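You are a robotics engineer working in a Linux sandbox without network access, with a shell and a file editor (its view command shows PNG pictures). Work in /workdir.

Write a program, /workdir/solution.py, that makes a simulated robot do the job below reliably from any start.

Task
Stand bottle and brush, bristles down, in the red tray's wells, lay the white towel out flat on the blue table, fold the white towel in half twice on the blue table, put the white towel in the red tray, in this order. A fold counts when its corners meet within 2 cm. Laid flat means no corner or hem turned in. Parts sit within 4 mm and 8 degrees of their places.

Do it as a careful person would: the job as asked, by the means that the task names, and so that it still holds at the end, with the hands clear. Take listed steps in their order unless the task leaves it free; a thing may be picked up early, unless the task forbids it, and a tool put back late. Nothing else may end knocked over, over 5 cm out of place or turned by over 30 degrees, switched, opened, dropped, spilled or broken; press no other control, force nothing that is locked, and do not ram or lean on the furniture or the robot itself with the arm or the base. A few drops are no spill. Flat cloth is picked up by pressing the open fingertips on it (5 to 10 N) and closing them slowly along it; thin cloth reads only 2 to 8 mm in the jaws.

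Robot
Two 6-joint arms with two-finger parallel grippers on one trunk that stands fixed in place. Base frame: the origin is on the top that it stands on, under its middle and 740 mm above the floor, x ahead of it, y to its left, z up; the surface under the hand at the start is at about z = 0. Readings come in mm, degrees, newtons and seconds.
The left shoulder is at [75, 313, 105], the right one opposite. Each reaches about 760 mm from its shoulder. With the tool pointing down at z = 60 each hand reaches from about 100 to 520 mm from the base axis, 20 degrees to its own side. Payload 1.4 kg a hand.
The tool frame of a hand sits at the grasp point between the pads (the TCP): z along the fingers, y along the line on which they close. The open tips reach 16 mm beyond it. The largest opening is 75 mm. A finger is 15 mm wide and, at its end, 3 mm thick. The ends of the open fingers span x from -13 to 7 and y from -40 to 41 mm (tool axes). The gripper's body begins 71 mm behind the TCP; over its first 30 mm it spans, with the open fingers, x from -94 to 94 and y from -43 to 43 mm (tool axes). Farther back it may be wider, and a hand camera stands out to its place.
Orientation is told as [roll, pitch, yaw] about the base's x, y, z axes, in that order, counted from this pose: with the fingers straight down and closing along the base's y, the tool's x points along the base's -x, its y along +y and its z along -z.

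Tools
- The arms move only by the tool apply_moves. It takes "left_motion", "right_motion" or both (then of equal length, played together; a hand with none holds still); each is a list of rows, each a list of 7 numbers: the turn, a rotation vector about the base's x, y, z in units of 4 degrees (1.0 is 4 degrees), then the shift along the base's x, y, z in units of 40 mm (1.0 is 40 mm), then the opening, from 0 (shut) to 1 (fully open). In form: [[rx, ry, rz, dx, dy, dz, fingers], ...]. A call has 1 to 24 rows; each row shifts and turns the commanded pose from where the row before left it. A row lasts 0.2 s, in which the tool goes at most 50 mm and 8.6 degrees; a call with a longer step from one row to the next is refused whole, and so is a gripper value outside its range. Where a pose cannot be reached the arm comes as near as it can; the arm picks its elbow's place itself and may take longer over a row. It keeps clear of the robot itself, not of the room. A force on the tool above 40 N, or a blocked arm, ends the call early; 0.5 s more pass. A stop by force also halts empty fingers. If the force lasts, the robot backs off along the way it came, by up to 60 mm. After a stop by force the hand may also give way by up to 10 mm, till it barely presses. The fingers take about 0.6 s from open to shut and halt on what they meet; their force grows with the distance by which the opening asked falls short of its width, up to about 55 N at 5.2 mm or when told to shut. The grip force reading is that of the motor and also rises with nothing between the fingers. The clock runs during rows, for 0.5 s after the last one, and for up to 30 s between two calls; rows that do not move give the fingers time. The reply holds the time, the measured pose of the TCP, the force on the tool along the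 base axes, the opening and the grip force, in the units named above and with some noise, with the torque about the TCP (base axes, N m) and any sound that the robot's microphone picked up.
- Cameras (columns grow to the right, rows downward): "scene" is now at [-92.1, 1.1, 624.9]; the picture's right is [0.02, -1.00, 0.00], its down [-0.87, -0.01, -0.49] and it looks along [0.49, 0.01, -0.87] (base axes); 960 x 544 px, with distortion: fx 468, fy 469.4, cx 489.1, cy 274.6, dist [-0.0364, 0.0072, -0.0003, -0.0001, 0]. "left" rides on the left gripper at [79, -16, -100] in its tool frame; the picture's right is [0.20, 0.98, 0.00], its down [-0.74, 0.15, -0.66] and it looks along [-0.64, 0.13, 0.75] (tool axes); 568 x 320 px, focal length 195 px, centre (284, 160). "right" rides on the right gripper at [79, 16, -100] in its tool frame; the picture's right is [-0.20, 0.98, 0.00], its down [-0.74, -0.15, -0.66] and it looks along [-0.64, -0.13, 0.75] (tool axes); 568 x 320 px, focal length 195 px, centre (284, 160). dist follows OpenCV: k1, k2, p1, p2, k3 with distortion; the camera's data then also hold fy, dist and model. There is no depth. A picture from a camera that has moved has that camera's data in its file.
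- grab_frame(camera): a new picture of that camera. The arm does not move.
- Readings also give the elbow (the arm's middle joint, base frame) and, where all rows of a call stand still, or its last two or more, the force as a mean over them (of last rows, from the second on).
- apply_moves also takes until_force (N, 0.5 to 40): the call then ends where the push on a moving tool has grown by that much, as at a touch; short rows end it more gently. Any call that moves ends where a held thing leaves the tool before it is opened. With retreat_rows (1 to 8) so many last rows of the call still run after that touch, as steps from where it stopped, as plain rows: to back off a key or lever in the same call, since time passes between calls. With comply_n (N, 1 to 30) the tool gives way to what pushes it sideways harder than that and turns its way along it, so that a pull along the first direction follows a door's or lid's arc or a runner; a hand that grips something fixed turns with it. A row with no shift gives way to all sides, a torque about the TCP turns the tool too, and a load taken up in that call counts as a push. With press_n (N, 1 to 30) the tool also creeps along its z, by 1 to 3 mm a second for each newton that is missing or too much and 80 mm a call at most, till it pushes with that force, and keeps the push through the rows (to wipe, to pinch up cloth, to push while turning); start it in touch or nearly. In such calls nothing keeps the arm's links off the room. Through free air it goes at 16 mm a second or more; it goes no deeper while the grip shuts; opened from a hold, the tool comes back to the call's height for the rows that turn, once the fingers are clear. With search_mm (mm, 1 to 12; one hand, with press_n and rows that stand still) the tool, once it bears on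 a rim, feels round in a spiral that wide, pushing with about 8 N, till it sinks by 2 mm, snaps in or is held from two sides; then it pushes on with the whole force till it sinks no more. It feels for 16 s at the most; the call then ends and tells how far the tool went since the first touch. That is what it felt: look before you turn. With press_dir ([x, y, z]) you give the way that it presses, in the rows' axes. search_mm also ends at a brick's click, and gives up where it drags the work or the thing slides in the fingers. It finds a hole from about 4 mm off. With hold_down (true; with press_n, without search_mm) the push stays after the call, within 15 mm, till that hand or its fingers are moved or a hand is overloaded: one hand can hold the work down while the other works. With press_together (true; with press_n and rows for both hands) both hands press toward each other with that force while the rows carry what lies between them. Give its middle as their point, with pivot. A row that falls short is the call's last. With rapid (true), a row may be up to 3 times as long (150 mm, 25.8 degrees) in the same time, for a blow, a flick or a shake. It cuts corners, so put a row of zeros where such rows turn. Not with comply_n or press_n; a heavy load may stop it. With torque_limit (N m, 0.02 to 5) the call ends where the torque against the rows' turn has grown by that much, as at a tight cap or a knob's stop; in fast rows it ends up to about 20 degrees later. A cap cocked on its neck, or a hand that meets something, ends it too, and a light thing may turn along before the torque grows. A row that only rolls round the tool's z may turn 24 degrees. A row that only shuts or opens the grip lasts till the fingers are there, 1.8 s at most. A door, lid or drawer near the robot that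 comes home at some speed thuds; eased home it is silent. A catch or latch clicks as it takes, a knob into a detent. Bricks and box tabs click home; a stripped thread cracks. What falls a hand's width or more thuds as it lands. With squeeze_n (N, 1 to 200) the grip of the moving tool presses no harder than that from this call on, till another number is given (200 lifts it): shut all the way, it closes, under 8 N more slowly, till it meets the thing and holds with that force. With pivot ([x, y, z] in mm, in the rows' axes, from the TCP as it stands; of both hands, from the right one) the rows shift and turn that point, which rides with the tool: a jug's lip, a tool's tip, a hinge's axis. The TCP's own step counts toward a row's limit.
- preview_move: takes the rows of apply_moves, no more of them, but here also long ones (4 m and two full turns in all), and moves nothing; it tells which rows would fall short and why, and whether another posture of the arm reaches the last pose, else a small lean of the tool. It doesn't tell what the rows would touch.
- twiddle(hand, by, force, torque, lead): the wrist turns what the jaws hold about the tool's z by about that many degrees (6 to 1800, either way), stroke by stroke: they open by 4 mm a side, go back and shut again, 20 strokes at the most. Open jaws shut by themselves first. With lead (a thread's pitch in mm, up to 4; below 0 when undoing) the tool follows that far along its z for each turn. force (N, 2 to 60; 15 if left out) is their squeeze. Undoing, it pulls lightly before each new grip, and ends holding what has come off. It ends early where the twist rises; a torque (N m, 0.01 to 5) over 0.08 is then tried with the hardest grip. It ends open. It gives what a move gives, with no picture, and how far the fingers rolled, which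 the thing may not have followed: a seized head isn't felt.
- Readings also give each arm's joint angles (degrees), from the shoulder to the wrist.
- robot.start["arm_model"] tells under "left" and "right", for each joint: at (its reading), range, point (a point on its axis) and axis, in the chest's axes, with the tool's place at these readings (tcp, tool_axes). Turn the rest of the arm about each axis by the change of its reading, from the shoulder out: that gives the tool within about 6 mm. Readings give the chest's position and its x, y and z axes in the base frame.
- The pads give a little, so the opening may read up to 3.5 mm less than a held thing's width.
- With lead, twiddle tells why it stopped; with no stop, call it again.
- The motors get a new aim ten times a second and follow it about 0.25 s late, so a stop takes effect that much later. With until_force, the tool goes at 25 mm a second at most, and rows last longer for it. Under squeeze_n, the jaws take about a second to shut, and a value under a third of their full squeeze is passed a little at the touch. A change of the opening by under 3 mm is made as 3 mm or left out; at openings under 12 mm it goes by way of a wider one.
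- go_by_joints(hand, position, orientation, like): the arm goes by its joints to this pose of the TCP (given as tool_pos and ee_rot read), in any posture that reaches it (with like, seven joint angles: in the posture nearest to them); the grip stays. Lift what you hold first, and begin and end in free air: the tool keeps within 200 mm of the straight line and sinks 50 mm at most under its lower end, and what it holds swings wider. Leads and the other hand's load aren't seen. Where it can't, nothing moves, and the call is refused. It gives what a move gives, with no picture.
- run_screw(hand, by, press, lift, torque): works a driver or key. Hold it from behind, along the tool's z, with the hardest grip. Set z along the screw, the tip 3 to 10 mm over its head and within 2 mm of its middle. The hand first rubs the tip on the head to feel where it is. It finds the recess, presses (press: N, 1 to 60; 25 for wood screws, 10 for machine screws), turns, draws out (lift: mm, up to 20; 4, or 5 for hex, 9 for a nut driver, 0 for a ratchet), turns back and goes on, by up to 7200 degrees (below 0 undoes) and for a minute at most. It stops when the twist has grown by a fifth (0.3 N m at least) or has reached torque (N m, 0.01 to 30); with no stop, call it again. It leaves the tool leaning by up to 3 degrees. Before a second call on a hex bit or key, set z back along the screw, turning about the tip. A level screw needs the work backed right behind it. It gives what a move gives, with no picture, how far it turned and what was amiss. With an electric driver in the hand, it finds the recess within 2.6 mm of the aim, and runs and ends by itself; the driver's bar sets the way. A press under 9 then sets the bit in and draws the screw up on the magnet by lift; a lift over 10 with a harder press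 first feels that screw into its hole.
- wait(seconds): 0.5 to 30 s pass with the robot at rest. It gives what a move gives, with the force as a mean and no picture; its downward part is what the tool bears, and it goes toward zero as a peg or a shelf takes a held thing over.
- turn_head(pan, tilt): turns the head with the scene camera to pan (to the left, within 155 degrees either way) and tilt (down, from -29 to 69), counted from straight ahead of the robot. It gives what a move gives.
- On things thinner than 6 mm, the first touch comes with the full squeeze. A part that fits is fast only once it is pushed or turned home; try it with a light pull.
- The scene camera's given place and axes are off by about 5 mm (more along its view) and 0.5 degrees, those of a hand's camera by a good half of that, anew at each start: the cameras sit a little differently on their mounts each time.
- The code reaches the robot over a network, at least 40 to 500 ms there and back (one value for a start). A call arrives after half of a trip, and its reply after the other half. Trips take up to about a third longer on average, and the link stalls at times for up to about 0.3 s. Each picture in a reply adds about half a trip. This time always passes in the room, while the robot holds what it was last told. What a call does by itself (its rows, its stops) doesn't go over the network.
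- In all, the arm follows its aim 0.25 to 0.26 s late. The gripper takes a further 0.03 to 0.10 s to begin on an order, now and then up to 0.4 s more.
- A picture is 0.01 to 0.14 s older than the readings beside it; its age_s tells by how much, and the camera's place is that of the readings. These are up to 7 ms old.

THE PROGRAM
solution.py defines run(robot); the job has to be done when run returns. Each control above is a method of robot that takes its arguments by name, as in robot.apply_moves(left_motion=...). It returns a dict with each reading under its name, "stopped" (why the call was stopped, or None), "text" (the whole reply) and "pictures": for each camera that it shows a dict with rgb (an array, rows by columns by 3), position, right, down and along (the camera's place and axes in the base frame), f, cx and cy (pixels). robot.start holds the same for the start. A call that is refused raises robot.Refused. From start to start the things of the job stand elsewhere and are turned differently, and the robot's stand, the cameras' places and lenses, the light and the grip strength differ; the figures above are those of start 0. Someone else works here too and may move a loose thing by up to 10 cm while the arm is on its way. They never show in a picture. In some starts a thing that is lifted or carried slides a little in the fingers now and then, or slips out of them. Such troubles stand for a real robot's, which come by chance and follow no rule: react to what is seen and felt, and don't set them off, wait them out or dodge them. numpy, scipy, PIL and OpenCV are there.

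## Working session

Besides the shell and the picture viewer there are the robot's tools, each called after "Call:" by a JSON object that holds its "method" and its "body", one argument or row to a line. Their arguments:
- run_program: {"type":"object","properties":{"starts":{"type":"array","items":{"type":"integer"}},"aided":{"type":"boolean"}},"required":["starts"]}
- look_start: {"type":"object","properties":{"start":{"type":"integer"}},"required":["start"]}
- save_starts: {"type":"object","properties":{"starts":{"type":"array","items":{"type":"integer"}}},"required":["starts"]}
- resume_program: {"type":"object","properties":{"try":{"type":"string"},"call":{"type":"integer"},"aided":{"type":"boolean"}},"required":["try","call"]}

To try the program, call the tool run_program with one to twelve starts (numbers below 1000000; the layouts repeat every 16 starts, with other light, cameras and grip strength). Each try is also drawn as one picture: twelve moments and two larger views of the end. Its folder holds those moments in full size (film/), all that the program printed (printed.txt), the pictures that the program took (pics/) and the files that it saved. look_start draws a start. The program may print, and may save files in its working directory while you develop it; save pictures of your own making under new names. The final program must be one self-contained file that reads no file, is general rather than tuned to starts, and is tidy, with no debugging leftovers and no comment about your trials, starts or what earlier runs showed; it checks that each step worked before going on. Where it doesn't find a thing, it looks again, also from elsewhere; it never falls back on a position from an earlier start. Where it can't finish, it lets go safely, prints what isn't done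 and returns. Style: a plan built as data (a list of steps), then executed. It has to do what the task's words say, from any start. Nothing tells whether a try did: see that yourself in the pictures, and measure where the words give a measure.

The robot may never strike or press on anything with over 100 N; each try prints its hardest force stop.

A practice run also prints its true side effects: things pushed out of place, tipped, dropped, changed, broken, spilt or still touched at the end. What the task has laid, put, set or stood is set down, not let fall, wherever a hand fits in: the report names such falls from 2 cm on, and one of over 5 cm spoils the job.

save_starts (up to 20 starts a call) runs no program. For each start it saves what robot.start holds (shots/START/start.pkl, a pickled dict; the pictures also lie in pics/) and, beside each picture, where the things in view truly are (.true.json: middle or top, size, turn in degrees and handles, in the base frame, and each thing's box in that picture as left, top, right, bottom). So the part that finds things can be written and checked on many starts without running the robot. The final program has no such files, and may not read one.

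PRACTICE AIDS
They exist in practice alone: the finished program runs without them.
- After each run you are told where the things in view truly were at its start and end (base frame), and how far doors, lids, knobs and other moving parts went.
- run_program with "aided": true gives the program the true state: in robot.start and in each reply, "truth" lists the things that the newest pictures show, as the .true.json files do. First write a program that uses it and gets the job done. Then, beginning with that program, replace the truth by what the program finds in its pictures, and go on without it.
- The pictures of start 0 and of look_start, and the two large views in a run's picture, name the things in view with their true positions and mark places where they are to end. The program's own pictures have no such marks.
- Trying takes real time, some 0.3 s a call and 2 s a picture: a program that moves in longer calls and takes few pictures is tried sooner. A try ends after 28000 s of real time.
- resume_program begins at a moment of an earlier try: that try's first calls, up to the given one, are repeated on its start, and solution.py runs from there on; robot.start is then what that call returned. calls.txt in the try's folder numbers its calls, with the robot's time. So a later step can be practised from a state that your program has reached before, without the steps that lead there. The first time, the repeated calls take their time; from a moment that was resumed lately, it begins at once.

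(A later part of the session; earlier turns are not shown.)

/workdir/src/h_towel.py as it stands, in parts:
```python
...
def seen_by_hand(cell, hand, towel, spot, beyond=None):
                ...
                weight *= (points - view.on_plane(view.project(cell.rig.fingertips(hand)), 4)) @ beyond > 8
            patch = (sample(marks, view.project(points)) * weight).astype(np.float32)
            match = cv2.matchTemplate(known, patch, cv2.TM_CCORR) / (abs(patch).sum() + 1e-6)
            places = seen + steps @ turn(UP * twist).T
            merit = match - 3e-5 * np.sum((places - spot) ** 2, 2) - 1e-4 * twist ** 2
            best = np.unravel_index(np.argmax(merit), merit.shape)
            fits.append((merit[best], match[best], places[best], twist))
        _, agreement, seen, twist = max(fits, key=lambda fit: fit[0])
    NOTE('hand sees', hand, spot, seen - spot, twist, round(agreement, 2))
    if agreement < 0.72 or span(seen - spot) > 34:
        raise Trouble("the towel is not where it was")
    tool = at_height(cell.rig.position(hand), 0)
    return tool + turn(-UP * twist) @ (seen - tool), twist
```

Call:
{"method": "run_program", "body": {
  "starts": [0,7,8,14,15],
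  "aided": true
}}

```text
start 0: the program ran to its end; ended at 323 s after 179 calls; force stops 0; side effects: none; picture: runs/026_start0/film.png
truly, at the start (base frame, mm): green spotter bottle middle [471.0, 396.0, 62.0], turned 180.0 degrees; tamping brush middle [511.0, 201.0, 53.0], turned -144.0 degrees; white towel middle [343.0, -215.0, 9.0], its own corners [[350.0, -307.0, 9.0], [555.0, -96.0, 18.0], [234.0, -71.0, 3.0], [179.0, -355.0, 3.0]], 67% lying open; blue table top [265.0, 10.0, 0.0], turned -90.0 degrees; red tray top [265.0, 168.0, 4.0], turned 90.0 degrees; red tray middle [265.0, 200.0, 18.0], turned 90.0 degrees; red carpet disc middle [291.0, -570.0, 24.0], turned 90.0 degrees; blue carpet disc middle [237.0, -570.0, 24.0], turned 90.0 degrees; clear press plate middle [255.0, 830.0, 20.0], turned 90.0 degrees; disc stand middle [210.0, -570.0, 9.0], turned 90.0 degrees; clear press plate middle [165.0, 830.0, 20.0], turned 90.0 degrees; green carpet disc middle [183.0, -570.0, 24.0], turned 90.0 degrees; plate board middle [165.0, 830.0, 9.0], turned 90.0 degrees; collecting vial middle [300.0, -665.0, 28.0], turned 90.0 degrees; yellow carpet disc middle [129.0, -570.0, 24.0], turned 90.0 degrees; collecting vial middle [248.0, -665.0, 28.0], turned 90.0 degrees
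truly, at the end (base frame, mm): green spotter bottle middle [184.0, -212.0, 72.0], turned -163.0 degrees; tamping brush middle [274.0, -207.0, 68.0], turned -87.0 degrees; white towel middle [280.0, -381.0, 9.0], its own corners [[329.0, -403.0, 8.0], [346.0, -405.0, 3.0], [380.0, -504.0, 3.0], [329.0, -546.0, 3.0]], 37% lying open; blue table top [265.0, 10.0, 0.0], turned -90.0 degrees; red tray top [243.0, -376.0, 26.0], turned 93.0 degrees; white extractor lid middle [65.0, -745.0, 21.0], turned 90.0 degrees; leaflet middle [-109.0, -870.0, 133.0], turned 90.0 degrees; collecting vial middle [144.0, -665.0, 28.0], turned 90.0 degrees; collecting vial middle [196.0, -665.0, 28.0], turned 90.0 degrees; yellow carpet disc middle [129.0, -570.0, 24.0], turned 90.0 degrees; residue extractor middle [222.0, -860.0, 46.0], turned 90.0 degrees; collecting vial middle [248.0, -665.0, 28.0], turned 90.0 degrees; green carpet disc middle [183.0, -570.0, 24.0], turned 90.0 degrees; disc stand middle [210.0, -570.0, 9.0], turned 90.0 degrees; blue carpet disc middle [237.0, -570.0, 24.0], turned 90.0 degrees; collecting vial middle [300.0, -665.0, 28.0], turned 90.0 degrees
TROUBLE stow_towel the towel is not to be seen

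start 7: the program ran to its end; ended at 387 s after 237 calls; force stops 0; side effects: none; picture: runs/026_start7/film.png
truly, at the start (base frame, mm): green spotter bottle middle [450.0, 3.0, 62.0], turned 151.0 degrees; tamping brush middle [516.0, 230.0, 53.0], turned -33.0 degrees; white towel middle [265.0, -324.0, 9.0], its own corners [[280.0, -415.0, 9.0], [468.0, -189.0, 18.0], [146.0, -188.0, 3.0], [112.0, -476.0, 3.0]], 67% lying open; blue table top [265.0, -90.0, 0.0], turned -90.0 degrees; red tray top [265.0, 68.0, 4.0], turned 90.0 degrees; red tray middle [265.0, 100.0, 18.0], turned 90.0 degrees; red carpet disc middle [291.0, -670.0, 24.0], turned 90.0 degrees; blue carpet disc middle [237.0, -670.0, 24.0], turned 90.0 degrees; disc stand middle [210.0, -670.0, 9.0], turned 90.0 degrees; green carpet disc middle [183.0, -670.0, 24.0], turned 90.0 degrees
truly, at the end (base frame, mm): green spotter bottle middle [221.0, 230.0, 66.0], turned 113.0 degrees; tamping brush middle [311.0, 230.0, 57.0], turned -91.0 degrees; white towel middle [254.0, 69.0, 17.0], its own corners [[334.0, 5.0, 7.0], [313.0, -19.0, 7.0], [352.0, -28.0, 13.0], [346.0, -23.0, 7.0]], 29% lying open; blue table top [265.0, -90.0, 0.0], turned -90.0 degrees; red tray top [266.0, 67.0, 4.0], turned 90.0 degrees; clear press plate middle [75.0, 730.0, 20.0], turned 90.0 degrees; white extractor lid middle [65.0, -845.0, 21.0], turned 90.0 degrees; plate board middle [165.0, 730.0, 9.0], turned 90.0 degrees; leaflet middle [-109.0, -970.0, 133.0], turned 90.0 degrees; green carpet disc middle [183.0, -670.0, 24.0], turned 90.0 degrees; clear press plate middle [255.0, 730.0, 20.0], turned 90.0 degrees; collecting vial middle [248.0, -765.0, 28.0], turned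 90.0 degrees; disc stand middle [210.0, -670.0, 9.0], turned 90.0 degrees; blue carpet disc middle [237.0, -670.0, 24.0], turned 90.0 degrees; residue extractor middle [222.0, -960.0, 46.0], turned 90.0 degrees; collecting vial middle [300.0, -765.0, 28.0], turned 90.0 degrees

start 8: the program ran to its end; ended at 319 s after 182 calls; force stops 0; side effects: none; picture: runs/026_start8/film.png
truly, at the start (base frame, mm): green spotter bottle middle [464.0, 70.0, 62.0], turned -161.0 degrees; tamping brush middle [482.0, 248.0, 53.0], turned 1.0 degrees; white towel middle [281.0, -312.0, 9.0], its own corners [[329.0, -391.0, 9.0], [418.0, -111.0, 18.0], [119.0, -232.0, 3.0], [197.0, -511.0, 3.0]], 66% lying open; blue table top [265.0, -90.0, 0.0], turned -90.0 degrees; red tray top [265.0, 68.0, 4.0], turned 90.0 degrees; red tray middle [265.0, 100.0, 18.0], turned 90.0 degrees; red carpet disc middle [291.0, -670.0, 24.0], turned 90.0 degrees; blue carpet disc middle [237.0, -670.0, 24.0], turned 90.0 degrees; disc stand middle [210.0, -670.0, 9.0], turned 90.0 degrees; green carpet disc middle [183.0, -670.0, 24.0], turned 90.0 degrees
truly, at the end (base frame, mm): green spotter bottle middle [219.0, 231.0, 66.0], turned -120.0 degrees; tamping brush middle [310.0, 231.0, 57.0], turned 91.0 degrees; white towel middle [280.0, -290.0, 6.0], its own corners [[337.0, -504.0, 13.0], [342.0, -505.0, 3.0], [362.0, -86.0, 3.0], [354.0, -102.0, 16.0]], 53% lying open; blue table top [265.0, -90.0, 0.0], turned -90.0 degrees; red tray top [265.0, 68.0, 4.0], turned 90.0 degrees; clear press plate middle [75.0, 730.0, 20.0], turned 90.0 degrees; red tray middle [265.0, 100.0, 18.0], turned 90.0 degrees; plate board middle [165.0, 730.0, 9.0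], turned 90.0 degrees; clear press plate middle [255.0, 730.0, 20.0], turned 90.0 degrees
TROUBLE fold_across the towel is not in the fingers

start 14: the program ran to its end; ended at 315 s after 206 calls; force stops 0; side effects: none; picture: runs/026_start14/film.png
truly, at the start (base frame, mm): green spotter bottle middle [414.0, 442.0, 62.0], turned -119.0 degrees; tamping brush middle [508.0, 315.0, 53.0], turned 20.0 degrees; white towel middle [238.0, -129.0, 9.0], its own corners [[279.0, -212.0, 9.0], [391.0, 60.0, 18.0], [83.0, -36.0, 3.0], [138.0, -321.0, 3.0]], 67% lying open; blue table top [265.0, 60.0, 0.0], turned -90.0 degrees; red tray top [265.0, 218.0, 4.0], turned 90.0 degrees; red carpet disc middle [291.0, -520.0, 24.0], turned 90.0 degrees; red tray middle [265.0, 250.0, 18.0], turned 90.0 degrees; blue carpet disc middle [237.0, -520.0, 24.0], turned 90.0 degrees; disc stand middle [210.0, -520.0, 9.0], turned 90.0 degrees; green carpet disc middle [183.0, -520.0, 24.0], turned 90.0 degrees; collecting vial middle [300.0, -615.0, 28.0], turned 90.0 degrees; yellow carpet disc middle [129.0, -520.0, 24.0], turned 90.0 degrees; collecting vial middle [248.0, -615.0, 28.0], turned 90.0 degrees; clear press plate middle [165.0, 880.0, 20.0], turned 90.0 degrees; clear press plate middle [255.0, 880.0, 20.0], turned 90.0 degrees; plate board middle [165.0, 880.0, 9.0], turned 90.0 degrees
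truly, at the end (base frame, mm): green spotter bottle middle [182.0, -35.0, 70.0], turned -71.0 degrees; tamping brush middle [273.0, -35.0, 64.0], turned 91.0 degrees; white towel middle [262.0, -254.0, 10.0], its own corners [[317.0, -326.0, 8.0], [332.0, -326.0, 3.0], [309.0, -385.0, 11.0], [305.0, -399.0, 6.0]], 31% lying open; blue table top [265.0, 60.0, 0.0], turned -90.0 degrees; red tray top [230.0, -202.0, 24.0], turned 90.0 degrees; leaflet middle [-109.0, -820.0, 133.0], turned 90.0 degrees; white extractor lid middle [65.0, -695.0, 21.0], turned 90.0 degrees; residue extractor middle [222.0, -810.0, 46.0], turned 90.0 degrees; collecting vial middle [196.0, -615.0, 28.0], turned 90.0 degrees; collecting vial middle [248.0, -615.0, 28.0], turned 90.0 degrees; green carpet disc middle [183.0, -520.0, 24.0], turned 90.0 degrees; collecting vial middle [300.0, -615.0, 28.0], turned 90.0 degrees; disc stand middle [210.0, -520.0, 9.0], turned 90.0 degrees; clear press plate middle [165.0, 880.0, 20.0], turned 90.0 degrees; plate board middle [165.0, 880.0, 9.0], turned 90.0 degrees; blue carpet disc middle [237.0, -520.0, 24.0], turned 90.0 degrees
TROUBLE stow_towel the towel is not in the fingers

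start 15: the program ran to its end; ended at 331 s after 220 calls; force stops 1, the hardest at 40 N; side effects: none; picture: runs/026_start15/film.png
truly, at the start (base frame, mm): green spotter bottle middle [537.0, 229.0, 62.0], turned -44.0 degrees; tamping brush middle [499.0, 307.0, 53.0], turned 177.0 degrees; white towel middle [246.0, -147.0, 9.0], its own corners [[295.0, -226.0, 9.0], [380.0, 56.0, 18.0], [83.0, -69.0, 3.0], [165.0, -348.0, 3.0]], 67% lying open; blue table top [265.0, 110.0, 0.0], turned -90.0 degrees; red tray top [265.0, 268.0, 4.0], turned 90.0 degrees; red tray middle [265.0, 300.0, 18.0], turned 90.0 degrees; red carpet disc middle [291.0, -470.0, 24.0], turned 90.0 degrees; disc stand middle [210.0, -470.0, 9.0], turned 90.0 degrees; green carpet disc middle [183.0, -470.0, 24.0], turned 90.0 degrees; collecting vial middle [300.0, -565.0, 28.0], turned 90.0 degrees; collecting vial middle [248.0, -565.0, 28.0], turned 90.0 degrees; yellow carpet disc middle [129.0, -470.0, 24.0], turned 90.0 degrees; collecting vial middle [196.0, -565.0, 28.0], turned 90.0 degrees; collecting vial middle [144.0, -565.0, 28.0], turned 90.0 degrees
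truly, at the end (base frame, mm): green spotter bottle middle [193.0, 39.0, 70.0], turned -52.0 degrees; tamping brush middle [282.0, 36.0, 62.0], turned -91.0 degrees; white towel middle [265.0, -175.0, 11.0], its own corners [[329.0, -270.0, 12.0], [330.0, -272.0, 3.0], [303.0, -236.0, 30.0], [311.0, -300.0, 4.0]], 29% lying open; blue table top [265.0, 110.0, 0.0], turned -90.0 degrees; red tray top [236.0, -131.0, 25.0], turned 89.0 degrees; leaflet middle [-109.0, -770.0, 133.0], turned 90.0 degrees; white extractor lid middle [65.0, -645.0, 21.0], turned 90.0 degrees; residue extractor middle [222.0, -760.0, 46.0], turned 90.0 degrees; collecting vial middle [196.0, -565.0, 28.0], turned 90.0 degrees; collecting vial middle [248.0, -565.0, 28.0], turned 90.0 degrees; green carpet disc middle [183.0, -470.0, 24.0], turned 90.0 degrees; collecting vial middle [300.0, -565.0, 28.0], turned 90.0 degrees; disc stand middle [210.0, -470.0, 9.0], turned 90.0 degrees; blue carpet disc middle [237.0, -470.0, 24.0], turned 90.0 degrees; red carpet disc middle [291.0, -470.0, 24.0], turned 90.0 degrees
TROUBLE stow_towel the towel is not in the fingers
```

```bash
cd /workdir && for s in 0 7 8 14 15; do echo == $s; sed -n '/STEP/,$p' runs/026_start$s/notes.txt | grep -v 'trouble\|look .* \(left\|right\)\|pressed\|STEP' | sed 's/ F\[[^]]*\]//g; s/look //; s/ scene//; s/, /,/g; s/  */ /g; s/\.[0-9]\([], ]\)/\1/g; s/^ *[0-9]* //; s/ top.*open//; s/hand sees/sees/' | cut -c1-130 | tail -n +6 | awk '!(($1 ~ /^[0-9]+$/) && $2==p) {print} {if ($1 ~ /^[0-9]+$/) p=$2}' | tr '\n' '|'; echo; done
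```

```text
== 0
pinched L [229,-94,29] [-9,0,-4] o4 g16 |015 [[109,-368,66],[205,-383,331],[216,-1,308],[188,23,53]] 0.2|laid L [476,-6,41] [11,-9,-90] o4 g16 R [481,-369,35] [1,1,-89] o1 g47 |016 [[200,-395,3],[495,-391,3],[503,9,3],[215,20,3]] 0.95|flat 410 293 [509. 499.] 0.946|sees left [222 25. 0. ] [-5. 0. 0.] 0 0.97|pinched L [235,12,28] [7,0,-90] o2 g48 |held left [ 20 -15 12]|sees right [ 207 -389 0. ] [-13 3 0. ] 0 0.99|pinched R [211,-364,31] [6,1,-90] o2 g19 |held right [18 18 15]|020 [[213,-387,14],[486,-397,3],[500,16,3],[237,17,19]] 0.95|sees left [511 19. 0. ] [-0 -3. 0. ] 2 0.99|sees right [ 504 -386 0. ] [-18 -7 0. ] -2 0.94|over L [482,-2,31] [13,-10,-89] o2 g47 R [461,-372,31] [-1,-0,-92] o2 g19 |tips [486 -8 16] [ 461 -375 15]|023 [[461,-395,14],[486,-403,3],[509,19,3],[482,-1,21]] 0.55|024 [[471,-396,19],[488,-402,3],[496,19,3],[487,2,15]] 0.55|strip [419. 142.]|slid L [249,-45,26] [-0,-18,-44] o15 g0 R [262,-334,21] [3,-4,-45] o15 g0 |025 [[323,-394,18],[341,-398,3],[338,22,3],[328,5,15]] 0.55|sees right [ 315 -394 0. ] [-9. -0 0. ] 2 0.98|sees right [310 27 0. ] [ -3. -10. 0.] 0 1.0|pinched R [283,10,28] [-5,-3,0] o5 g55 |held [-20 -8 13. ]|over R [282,-393,45] [29,-7,6] o5 g55 |tips [ 286 -385. 31] [ 306 -395 0. ]|028 [[327,-402,9],[345,-404,3],[387,-367,3],[328,-395,45]] 0.3|029 [[329,-403,8],[346,-405,3],[380,-504,3],[329,-546,3]] 0.37|
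== 7
pinched L [270,-171,30] [-16,-11,-33] o2 g52 |018 [[160,-521,45],[198,-503,332],[200,-94,315],[213,-118,40]] 0.1|laid L [451,-116,47] [21,-22,-95] o2 g51 R [454,-474,42] [-1,0,-87] o2 g36 |019 [[182,-506,3],[476,-518,3],[500,-106,3],[204,-88,3]] 1.0|flat 411 295 [507. 504.] 0.989|sees left [203 -87. 0. ] [ -1. -12. 0.] 0 0.96|pinched L [215,-110,29] [8,-1,-93] o2 g53 |held left [ 15 -15 13]|sees right [ 179. -502 0. ] [ 5 17 0. ] 2 0.99|pinched R [202,-470,25] [6,1,-91] o2 g49 |held right [19 12 9]|023 [[198,-491,9],[441,-511,3],[478,-96,3],[221,-94,7]] 0.93|sees left [ 499. -109 0. ] [-11. -2 0. ] 4 0.99|sees right [ 471 -514 0. ] [-29 12 0. ] 2 0.94|over L [459,-128,33] [27,-26,-96] o2 g54 R [418,-486,34] [-0,-0,-91] o2 g48 |tips [ 466 -138 21] [ 418 -489 18]|026 [[417,-503,18],[441,-511,3],[490,-98,3],[467,-122,7]] 0.52|027 [[469,-489,9],[441,-511,3],[489,-95,3],[485,-122,23]] 0.53|strip [410. 141.]|slid L [242,-161,29] [-6,-35,-40] o15 g0 R [251,-450,20] [1,-4,-45] o15 g0 |028 [[356,-482,9],[329,-508,3],[332,-87,3],[327,-113,23]] 0.54|sees right [ 321 -504 0. ] [0 8. 0. ] 2 0.97|sees right [293 -86 0. ] [ 3. -11. 0.] 0 0.98|pinched R [270,-123,28] [-9,0,2] o7 g11 |held [-23 -28. 12]|over R [291,-493,46] [30,-16,5] o7 g9 |tips [ 297 -485. 34] [ 322 -497 0. ]|031 [[355,-477,8],[330,-501,3],[339,-464,47],[348,-509,43]] 0.28|032 [[355,-477,3],[331,-501,3],[361,-519,11],[360,-514,3]] 0.3|packet [212. 158.]|under L [290,-324,44] [-66,-1,3] o53 g0 |crease L [278,-324,40] [-63,-0,3] o8 g51 |036 [[327,-158,3],[301,-179,3],[331,-198,11],[330,-193,3]] 0.23|stowed L [269,138,50] [-2,-0,0] o8 g49 |037 [[334,6,7],[313,-19,7],[352,-27,13],[346,-23,7]] 0.27|038 [[334,5,7],[313,-19,7],[352,-28,13],[346,-23,7]] 0.29|
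== 8
pinched L [254,-180,32] [-18,-10,-26] o5 g40 |018 [[212,-475,38],[177,-505,323],[187,-117,298],[259,-164,102]] 0.15|laid L [456,-112,46] [21,-21,-93] o5 g38 R [458,-484,39] [-0,-0,-89] o2 g48 |019 [[192,-469,3],[488,-510,4],[544,-96,3],[285,-75,3]] 0.96|flat 409 279 [510. 478.] 0.93|sees left [290 -79. 0. ] [-4. 0 0. ] -2 0.99|pinched L [299,-92,28] [10,-3,-98] o2 g55 |held left [ 16 -17 13]|sees right [ 197 -470. 0. ] [-2. -9 0. ] -6 0.99|pinched R [218,-460,29] [7,1,-102] o2 g55 |held right [22. 17 13]|023 [[213,-463,16],[474,-513,5],[546,-99,3],[303,-79,17]] 0.93|sees left [ 549. -100 0. ] [ 6 -6 0. ] 2 0.95|sees right [ 493. -511 0. ] [-12 -13 0. ] -6 0.95|over L [520,-118,27] [36,-24,-103] o2 g54 R [461,-498,35] [-0,0,-102] o2 g55 |tips [ 527 -128. 16] [ 460 -501 19]|026 [[456,-501,25],[476,-514,4],[550,-103,3],[524,-108,12]] 0.53|027 [[469,-512,14],[474,-514,3],[552,-106,3],[546,-125,18]] 0.53|strip [419. 136.]|slid L [243,-161,27] [-6,-43,-40] o16 g0 R [264,-446,22] [0,-3,-45] o15 g0 |028 [[337,-503,13],[342,-505,3],[363,-85,3],[355,-102,17]] 0.53|sees right [ 313 -505 0. ] [ 2. -0 0. ] -4 0.98|sees right [332 -84 0. ] [-2 7 0. ] -6 0.98|CUT R [299,-87,52] [-14,-1,-8] o49 g0 stopped in row 4 (right hand): the force on the tool changed|pinched R [298,-105,31] [-13,-1,-8] o0 g42 |031 [[337,-504,13],[342,-505,3],[362,-86,3],[354,-102,16]] 0.53|
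== 14
pinched L [262,-18,29] [-10,1,-20] o4 g48 |019 [[198,-337,63],[238,-357,340],[245,51,307],[277,26,95]] 0.15|laid L [498,33,40] [11,-7,-91] o4 g47 R [504,-329,38] [1,1,-88] o3 g59 |020 [[238,-333,3],[533,-365,5],[589,45,2],[297,82,3]] 1.0|flat 419 300 [520. 510.] 1.014|sees left [298 80. 0. ] [-13 1 0. ] -4 0.97|pinched L [298,69,21] [8,0,-100] o2 g53 |held left [ 16 -14 5]|sees right [ 243. -336 0. ] [-9. 19. 0.] 0 0.99|pinched R [252,-300,25] [7,1,-96] o2 g26 |held right [20 14. 9]|024 [[254,-325,14],[529,-366,5],[583,50,3],[312,76,17]] 0.99|sees left [594 46 0. ] [1 4. 0. ] -2 0.96|sees right [ 542 -368 0. ] [-15 12. 0. ] 2 0.89|over L [562,41,30] [23,-7,-100] o2 g54 R [505,-339,34] [-0,-0,-94] o2 g25 |tips [568 35 16] [ 504 -342 18. ]|027 [[504,-361,21],[531,-364,5],[590,53,3],[570,43,19]] 0.53|028 [[518,-360,15],[534,-360,4],[582,56,3],[580,52,17]] 0.54|strip [421. 152.]|slid L [237,-3,25] [3,-25,-44] o16 g0 R [262,-281,19] [5,-4,-45] o15 g0 |029 [[324,-349,15],[340,-348,4],[341,71,3],[339,66,17]] 0.54|sees right [ 312 -355 0. ] [-12 9 0. ] 2 0.98|sees right [313 69 0. ] [ 14 -14 0. ] -4 0.97|pinched R [298,37,28] [-6,-12,-3] o9 g59 |held [-24 -21 13]|over R [274,-344,44] [33,-4,4] o9 g59 |tips [ 277 -335 31] [ 300 -346 0. ]|032 [[324,-330,7],[340,-329,3],[319,-340,20],[317,-341,27]] 0.26|033 [[317,-326,8],[332,-326,3],[309,-385,11],[305,-399,6]] 0.31|packet [145. 63.]|under L [149,543,25] [-14,-2,-19] o54 g1 |crease L [139,513,22] [-21,-2,-18] o0 g45 |
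== 15
pinched L [257,-10,25] [-9,-0,-33] o2 g52 |020 [[250,-257,13],[252,-267,304],[225,113,336],[216,109,73]] 0.16|laid L [505,91,42] [7,-3,-90] o2 g51 R [512,-277,41] [2,0,-89] o2 g49 |021 [[236,-271,3],[531,-296,3],[562,114,3],[282,132,23]] 1.0|flat 407 285 [505. 488.] 0.982|sees left [286 135 0. ] [8. 1. 0.] 0 0.99|pinched L [316,122,25] [8,0,-94] o7 g14 |held left [ 24 -17. 10]|sees right [ 232. -265 0. ] [ 4 -7 0. ] -2 0.98|pinched R [260,-253,31] [7,1,-95] o3 g52 |held right [24 16 15]|025 [[258,-263,17],[524,-299,3],[563,115,3],[313,130,26]] 0.95|sees left [559. 118 0. ] [ 7. -1 0. ] -2 0.93|sees right [ 528 -289 0. ] [ 5 -13 0. ] 0 0.92|over L [536,103,31] [11,-3,-96] o4 g52 R [509,-282,32] [-0,-0,-94] o3 g52 |tips [538 98 16. ] [ 509 -285 16]|028 [[506,-289,19],[523,-297,3],[569,112,3],[534,107,32]] 0.51|029 [[514,-300,11],[522,-299,3],[559,116,3],[568,111,10]] 0.51|strip [414. 139.]|slid L [242,61,24] [2,-13,-44] o16 g0 R [256,-214,24] [4,-3,-45] o16 g0 |030 [[329,-293,12],[335,-291,3],[330,126,3],[338,121,10]] 0.51|sees right [ 297 -285 0. ] [ 9 -2 0. ] -2 0.99|sees right [302 129. 0. ] [18 9 0. ] -8 0.96|CUT R [290,137,29] [-6,-27,-6] o50 g0 stopped in row 2 (right hand): the force on the tool passed |CUT R [288,149,59] [-1,-28,-9] o50 g0 row 1 (row 1: joint 4 at its end (1 is at the shoulder); short by 5 mm and 0 degrees)|pinched R [280,135,32] [-1,-27,-7] o5 g51 |held [-27 -11 20]|over R [276,-283,45] [32,-2,1] o5 g51 |tips [ 279 -274 32] [ 307 -286 0. ]|033 [[334,-272,10],[335,-274,3],[309,-247,27],[319,-278,36]] 0.26|034 [[329,-270,12],[330,-272,3],[303,-236,30],[311,-300,4]] 0.29|packet [188. 54.]|under L [194,603,24] [-8,2,-26] o54 g1 |crease L [176,573,26] [-16,3,-27] o0 g40 |
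```

```bash
cd /workdir && wc -l src/*.py && cat src/a_geom.py src/b_rig.py
```

```text
  124 src/a_geom.py
  119 src/b_rig.py
   68 src/c_view.py
  118 src/d_shapes.py
   75 src/e_find.py
   46 src/f_cell.py
  222 src/g_parts.py
   87 src/h_towel.py
  223 src/i_cloth.py
 1082 total
from collections import namedtuple

import cv2
import numpy as np
from scipy.optimize import least_squares
from scipy.spatial.transform import Rotation

# All lengths are in mm and all angles in degrees, in the robot's base frame.

HANDS = ("left", "right")
UP = np.array([0.0, 0.0, 1.0])
FINGERS_DOWN = np.diag([-1.0, 1.0, -1.0])
FULL_OPENING = 75.0
BETWEEN_TIPS = np.array([-3.0, 0.0, 16.0])
ARM_FOOT = {"left": np.array([60.0, 300.0, 0.0]), "right": np.array([60.0, -300.0, 0.0])}


class Trouble(Exception):
    """A step did not go as it should."""


# ---------------------------------------------------------------- geometry

def at_height(p, z):
    return np.array([p[0], p[1], z], float)


def span(v):
    """Level length of a vector."""
    return float(np.hypot(v[0], v[1]))


def level(v):
    """Level unit vector along v."""
    return at_height(v, 0) / max(span(v), 1e-9)


def left_of(v):
    return np.array([-v[1], v[0], 0.0])


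def bearing(v):
    return float(np.degrees(np.arctan2(v[1], v[0])))


def heading(angle):
    return np.array([np.cos(np.radians(angle)), np.sin(np.radians(angle)), 0.0])


def wrapped(angle, period=360.0):
    return (angle + period / 2) % period - period / 2


def turn(vector):
    return Rotation.from_rotvec(vector, degrees=True).as_matrix()


def turn_between(start, end):
    return Rotation.from_matrix(end @ start.T).as_rotvec(degrees=True)


def facing(yaw):
    """Fingers straight down, the hand's camera looking along the bearing yaw."""
    return turn(UP * yaw) @ FINGERS_DOWN


def yaw_of(rotation):
    return bearing(rotation[:, 1]) - 90


def pointing(rotation, direction, angle):
    """The same tool, leaned so that its fingers point toward a level direction."""
    return turn(-left_of(level(direction)) * angle) @ rotation


def aligning(start, end):
    """The smallest rotation that takes one unit vector to another."""
    axis = np.cross(start, end)
    return turn(axis / max(np.linalg.norm(axis), 1e-9) * np.degrees(np.arccos(np.clip(start @ end, -1, 1))))


def joint_angles(hand, position, rotation):
    """The six joint angles for a tool pose, or None where the arm is too short."""
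    upper, fore = 264.0, 252.3
    tool_x, tool_z = rotation[:, 0], rotation[:, 2]
    knuckle = position - 44.7 * tool_x - 166.0 * tool_z - ARM_FOOT[hand]
    out = level(knuckle)
    pitch = np.arctan2(tool_z @ out, tool_z[2]) % (2 * np.pi)
    wrist = span(knuckle) - 20.0 - 74.1 * np.sin(pitch), knuckle[2] - 105.0 - 74.1 * np.cos(pitch)
    stretch = np.hypot(*wrist)
    if not 60.0 < stretch < 498.0:
        return None
    shoulder = np.arctan2(*wrist) - np.arccos((stretch**2 + upper**2 - fore**2) / (2 * stretch * upper))
    elbow = np.arccos((stretch**2 - upper**2 - fore**2) / (2 * upper * fore)) + np.radians(13.77)
    hinge = np.sin(pitch) * UP - np.cos(pitch) * out
    roll = np.arctan2(np.cross(hinge, tool_x) @ tool_z, -hinge @ tool_x)
    swing = np.arccos(np.clip(-tool_z @ left_of(out), -1, 1))
    return np.degrees([-np.arctan2(out[1], out[0]), shoulder, elbow, pitch - shoulder - elbow, swing, roll])


def reaches(hand, position, rotation):
    angles = joint_angles(hand, position, rotation)
    return angles is not None and bool(np.all(angles > [-140, -80, 5, -82, 10, -114])
                                       and np.all(angles < [165, 110, 168, 82, 170, 114]))


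def leaned(hand, position, rotation, direction=None):
    """The rotation with the least lean (away from the arm's foot, unless told) that reaches, or None."""
    direction = position - ARM_FOOT[hand] if direction is None else direction
    options = (pointing(rotation, direction, angle) for angle in range(80))
    return next((option for option in options if reaches(hand, position, option)), None)


def within_reach(hand, position, rotation):
    """A rotation near the wanted one with which the hand gets to a position."""
    outward = position - ARM_FOOT[hand]
    easing = turn_between(rotation, pointing(facing(bearing(outward)), outward, 25))
    for share in np.linspace(0, 1, 11):
        found = leaned(hand, position, turn(share * easing) @ rotation)
        if found is not None:
            return found
    raise Trouble(f"the {hand} hand cannot reach {np.round(position)}")



# ---------------------------------------------------------------- the robot

class Rig:
    """The robot, moved from where its readings say that it is."""

    def __init__(self, robot):
        self.robot = robot
        self.now = robot.start
        self.gap = {hand: self.opening(hand) if self.opening(hand) > 12 else 0.0 for hand in HANDS}

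    def position(self, hand):
        return np.array(self.now[hand + "_tool_pos"], float)

    def rotation(self, hand):
        return Rotation.from_euler("xyz", self.now[hand + "_ee_rot"], degrees=True).as_matrix() @ FINGERS_DOWN

    def opening(self, hand):
        return float(self.now[hand + "_opening"])

    def cut_short(self):
        return bool(self.now["stopped"]) or any("out of reach" in key for key in self.now)

    def play(self, steps, **options):
        """Run rows given per hand as (turn, shift, opening); False if they ended early."""
        rows = {hand + "_motion": [[*map(float, np.r_[np.divide(spin, 4), np.divide(shift, 40)]),
                                    float(np.clip(gap / FULL_OPENING, 0, 1))] for spin, shift, gap in own]
                for hand, own in steps.items()}
        for hand, own in steps.items():
            self.gap[hand] = own[-1][2]
        for first in range(0, len(next(iter(rows.values()))), 24):
            self.now = self.robot.apply_moves(**{key: own[first:first + 24] for key, own in rows.items()}, **options)
            if self.cut_short():
                return False
        return True

    def move(self, paths, pace=35.0, gap=None, **options):
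        """Take one or both hands through lists of (position, rotation), leaning where the reach needs it."""
        last = {hand: (self.position(hand), self.rotation(hand)) for hand in paths}
        sent = dict(last)
        steps = {hand: [] for hand in paths}
        for goals in zip(*paths.values()):
            legs = {hand: (np.asarray(p, float) - last[hand][0], turn_between(last[hand][1], r))
                    for hand, (p, r) in zip(paths, goals)}
            count = max(int(np.ceil(max(np.linalg.norm(shift) / pace, np.linalg.norm(spin) / 7.0, 1e-6)))
                        for shift, spin in legs.values())
            for _ in range(count):
                rows = {}
                for hand, (shift, spin) in legs.items():
                    p, r = last[hand] = last[hand][0] + shift / count, turn(spin / count) @ last[hand][1]
                    r = within_reach(hand, p, r)
                    rows[hand] = turn_between(sent[hand][1], r), p - sent[hand][0]
                    sent[hand] = p, r
                parts = max(int(np.linalg.norm(spin) / 8.2) + 1 for spin, _ in rows.values())
                for hand, (spin, shift) in rows.items():
                    steps[hand] += [(spin / parts, shift / parts, self.gap[hand] if gap is None else gap)] * parts
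        return self.play(steps, **options)

    def go(self, hand, position, rotation=None, **options):
        return self.move({hand: [(position, self.rotation(hand) if rotation is None else rotation)]}, **options)

    def shift(self, hands, *steps, **options):
        """Take the hands through the same steps one after the other."""
        return self.move({hand: [(self.position(hand) + way, self.rotation(hand)) for way in np.cumsum(steps, 0)]
                          for hand in hands}, **options)

    def travel(self, goals, height=185.0, gap=None):
        """Rise, swing round the arms' feet clear of all that stands, and come down at (position, rotation)."""
        paths = {}
        for hand, (position, rotation) in goals.items():
            ends = [(self.position(hand), self.rotation(hand)), (np.asarray(position, float), rotation)]
            polar = np.array([[span(p - ARM_FOOT[hand]), bearing(p - ARM_FOOT[hand]),
                               wrapped(yaw_of(r) - bearing(p - ARM_FOOT[hand])), max(p[2], height)] for p, r in ends])
            paths[hand] = [(at_height(ends[0][0], polar[0, 3]), ends[0][1])]
            for share in np.arange(1, 6) / 5:
                radius, angle, roll, z = polar[0] + share * (polar[1] - polar[0])
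                tilt = sum(weight * turn_between(facing(yaw_of(r)), r) @ facing(yaw_of(r))
                           for weight, (_, r) in zip((1 - share, share), ends))
                paths[hand].append((ARM_FOOT[hand] + radius * heading(angle) + z * UP, facing(angle + roll) @ turn(tilt)))
            paths[hand].append(ends[1])
        if not self.move(paths, pace=45, gap=gap):
            raise Trouble("an arm was stopped on its way")

    def nudge(self, shifts, pace=20.0, **options):
        """Shift the hands' commands as they are, without turning the tools."""
        count = int(max(np.linalg.norm(shift) for shift in shifts.values()) / pace) + 1
        return self.play({hand: [(0 * UP, np.divide(shift, count), self.gap[hand])] * count
                          for hand, shift in shifts.items()}, **options)

    def settle(self, goals, within=1.5):
        """Take up what the soft joints trail behind their goals."""
        for _ in range(4):
            misses = {hand: goal - self.position(hand) for hand, goal in goals.items()}
            misses = {hand: miss for hand, miss in misses.items() if np.linalg.norm(miss) > within}
            if not misses:
                break
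            self.nudge(misses)

    def fingertips(self, hand):
        return self.position(hand) + self.rotation(hand) @ BETWEEN_TIPS

    def fingers(self, hands, gap, rows=1, **options):
        return self.play({hand: [(0 * UP, 0 * UP, self.gap[hand] + (gap - self.gap[hand]) * (row + 1) / rows)
                                 for row in range(rows)] for hand in hands}, **options)

    def press(self, hands, force, rows=7):
        self.play({hand: [(0 * UP, 0 * UP, self.gap[hand])] * rows for hand in hands},
                  press_n=force, press_dir=[0, 0, -1])

    def lift_off(self, hands, rise=6.0):
        """Rise out of a press until the tools really move."""
        goals = {hand: self.position(hand)[2] + rise for hand in hands}
        for _ in range(6):
            low = {hand: UP * (goal - self.position(hand)[2] + 6) for hand, goal in goals.items()
                   if self.position(hand)[2] < goal - 1}
            if not low:
                break
            self.nudge(low)
```

```bash
cd /workdir && cat src/f_cell.py src/h_towel.py
```

```text
# ---------------------------------------------------------------- the workplace

class Cell:
    """The robot with its cameras, and what it has last seen of the table and the tray."""

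    def __init__(self, robot):
        self.robot, self.rig = robot, Rig(robot)
        self.camera_offsets = {hand: camera_offset(View(robot.start["pictures"][hand]), self.rig.position(hand),
                                                   self.rig.rotation(hand), self.rig.opening(hand)) for hand in HANDS}
        self.table = self.tray = None
        self.head = None
        self.tray_shift = np.zeros(3)

    def look(self, camera):
        picture = self.robot.grab_frame(camera=camera)["pictures"][camera]
        return View(picture, self.rig.rotation(camera) @ self.camera_offsets[camera] if camera in HANDS else 0.0)

    def park(self, hands=HANDS):
        """Swing the arms out to the sides, where they hide nothing."""
        goals = {hand: (ARM_FOOT[hand] + radius * heading(angle) + 190 * UP, facing(angle))
                 for hand, radius, angle in (("left", 350, 92), ("right", 460, -94)) if hand in hands}
        goals = {hand: goal for hand, goal in goals.items() if span(goal[0] - self.rig.position(hand)) > 30}
        if goals:
            self.rig.travel(goals)

    def survey(self, finder, name, park=True):
        """What finder makes of the scene camera's picture; the head turns elsewhere while it finds nothing."""
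        if park:
            self.park()
        for head in ((0, 55), (25, 45), (-25, 45), (0, 66)):
            if head != self.head:
                self.robot.turn_head(pan=head[0], tilt=head[1])
                self.head = head
            view = self.look("scene")
            if self.table is None:
                self.table = find_table(view)
            self.tray = find_tray(view) or self.tray
            found = finder(view) if self.table is not None and self.tray else None
            if found is not None:
                return found
        raise Trouble(f"the {name} is not to be seen")

    def in_tray(self, point):
        return self.tray[0] + self.tray[1] @ point


# ---------------------------------------------------------------- seeing the towel

TOWEL_LENGTH, TOWEL_WIDTH = 420.0, 295.0


class Towel:
    """The towel's outline on the table, clockwise from above, as the scene camera sees it."""

    def __init__(self, outline):
        outline = outline[::-1] if cv2.contourArea(outline[:, :2].astype(np.float32), True) > 0 else outline
        self.outline = along_loop(outline, outline[:, :2], 1.0)[0]
        flat = self.outline[:, :2].astype(np.float32)
        self.area = cv2.contourArea(flat)
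        self.ahead = heading(wrapped(cv2.minAreaRect(flat)[2], 90))
        self.left = left_of(self.ahead)
        self.far, self.near = ({hand: self.corner(way * self.ahead + side * self.left)[0]
                                for hand, side in zip(HANDS, (1, -1))} for way in (1, -1))

    def corner(self, direction):
        """The outline's outermost point toward a direction, and the ways along the outline from it."""
        index = int(np.argmax(self.outline @ direction))
        run = lambda steps: np.take(self.outline, index + steps, 0, mode="wrap")
        return (at_height(run(0), 0), *(level(run(way * 45) - run(way * 10)) for way in (1, -1)))

    def edge(self, inside, direction):
        """Where the outline lies from a point within it toward a direction."""
        offsets = self.outline - at_height(inside, self.outline[0, 2])
        beside = (abs(offsets @ left_of(direction)) < 12) & (offsets @ direction > 0)
        if not beside.any():
            raise Trouble("the towel has not the shape that it should have")
        return at_height(inside, 0) + direction * np.median(offsets[beside] @ direction)

    def size(self):
        """Mean length from left to right and mean depth from near to far."""
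        return (np.mean([span(row["left"] - row["right"]) for row in (self.near, self.far)]),
                np.mean([span(self.far[hand] - self.near[hand]) for hand in HANDS]))


def find_towel(view, table):
    points = grid(table[0] + [40, 2], table[1] + [25, 0], 1.0, 5)
    bright = sample(view.mask("white") * (view.light > 0.25), view.project(points)) > 0.5
    patches = blobs(cv2.morphologyEx(bright.astype(np.uint8), cv2.MORPH_OPEN, np.ones((3, 3))), 8000)
    if not patches:
        return None
    contour = max(cv2.findContours(patches[0].astype(np.uint8), cv2.RETR_EXTERNAL, cv2.CHAIN_APPROX_NONE)[0], key=len)
    contour = cv2.approxPolyDP(contour, 1.0, True)[:, 0]
    return Towel(points[contour[:, 1], contour[:, 0]])


def survey_towel(cell, park=True):
    return cell.survey(lambda view: find_towel(view, cell.table), "towel", park)


def seen_by_hand(cell, hand, towel, spot, beyond=None):
    """Where a spot of the towel's outline lies for a hand, and by how much that hand must turn to be true to it.

    The hand's picture is matched with the outline; with beyond, only what lies that way from the fingertips.
    """
    view, half, slack = cell.look(hand), 70, 40
    marks = view.mask("white") - view.mask("table") * (1 - view.mask("white"))
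    around = grid(spot - half - slack, spot + half + slack - 0.5, 1.0, 0)
    known = np.where(over_table(around, cell.table, 0), -1, around[..., 1] < cell.table[0, 1]).astype(np.float32)
    cv2.fillPoly(known, [np.round(towel.outline[:, :2] - around[0, 0, :2]).astype(np.int32)], 1)
    window = grid((-half, -half), (half, half), 1.0, 4)
    steps = -grid((-slack, -slack), (slack + 1, slack + 1), 1.0, 0)
    seen = spot
    for _ in range(2):
        fits = []
        for twist in range(-10, 11, 2):
            points = seen + window @ turn(UP * twist).T
            weight = np.exp(-np.sum(window[..., :2] ** 2, 2) / 2 / 34 ** 2)
            if beyond is not None:
                weight *= (points - view.on_plane(view.project(cell.rig.fingertips(hand)), 4)) @ beyond > 8
            patch = (sample(marks, view.project(points)) * weight).astype(np.float32)
            match = cv2.matchTemplate(known, patch, cv2.TM_CCORR) / (abs(patch).sum() + 1e-6)
            places = seen + steps @ turn(UP * twist).T
            merit = match - 3e-5 * np.sum((places - spot) ** 2, 2) - 1e-4 * twist ** 2
            best = np.unravel_index(np.argmax(merit), merit.shape)
            fits.append((merit[best], match[best], places[best], twist))
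        _, agreement, seen, twist = max(fits, key=lambda fit: fit[0])
    NOTE('hand sees', hand, spot, seen - spot, twist, round(agreement, 2))
    if agreement < 0.72 or span(seen - spot) > 34:
        raise Trouble("the towel is not where it was")
    tool = at_height(cell.rig.position(hand), 0)
    return tool + turn(-UP * twist) @ (seen - tool), twist
```

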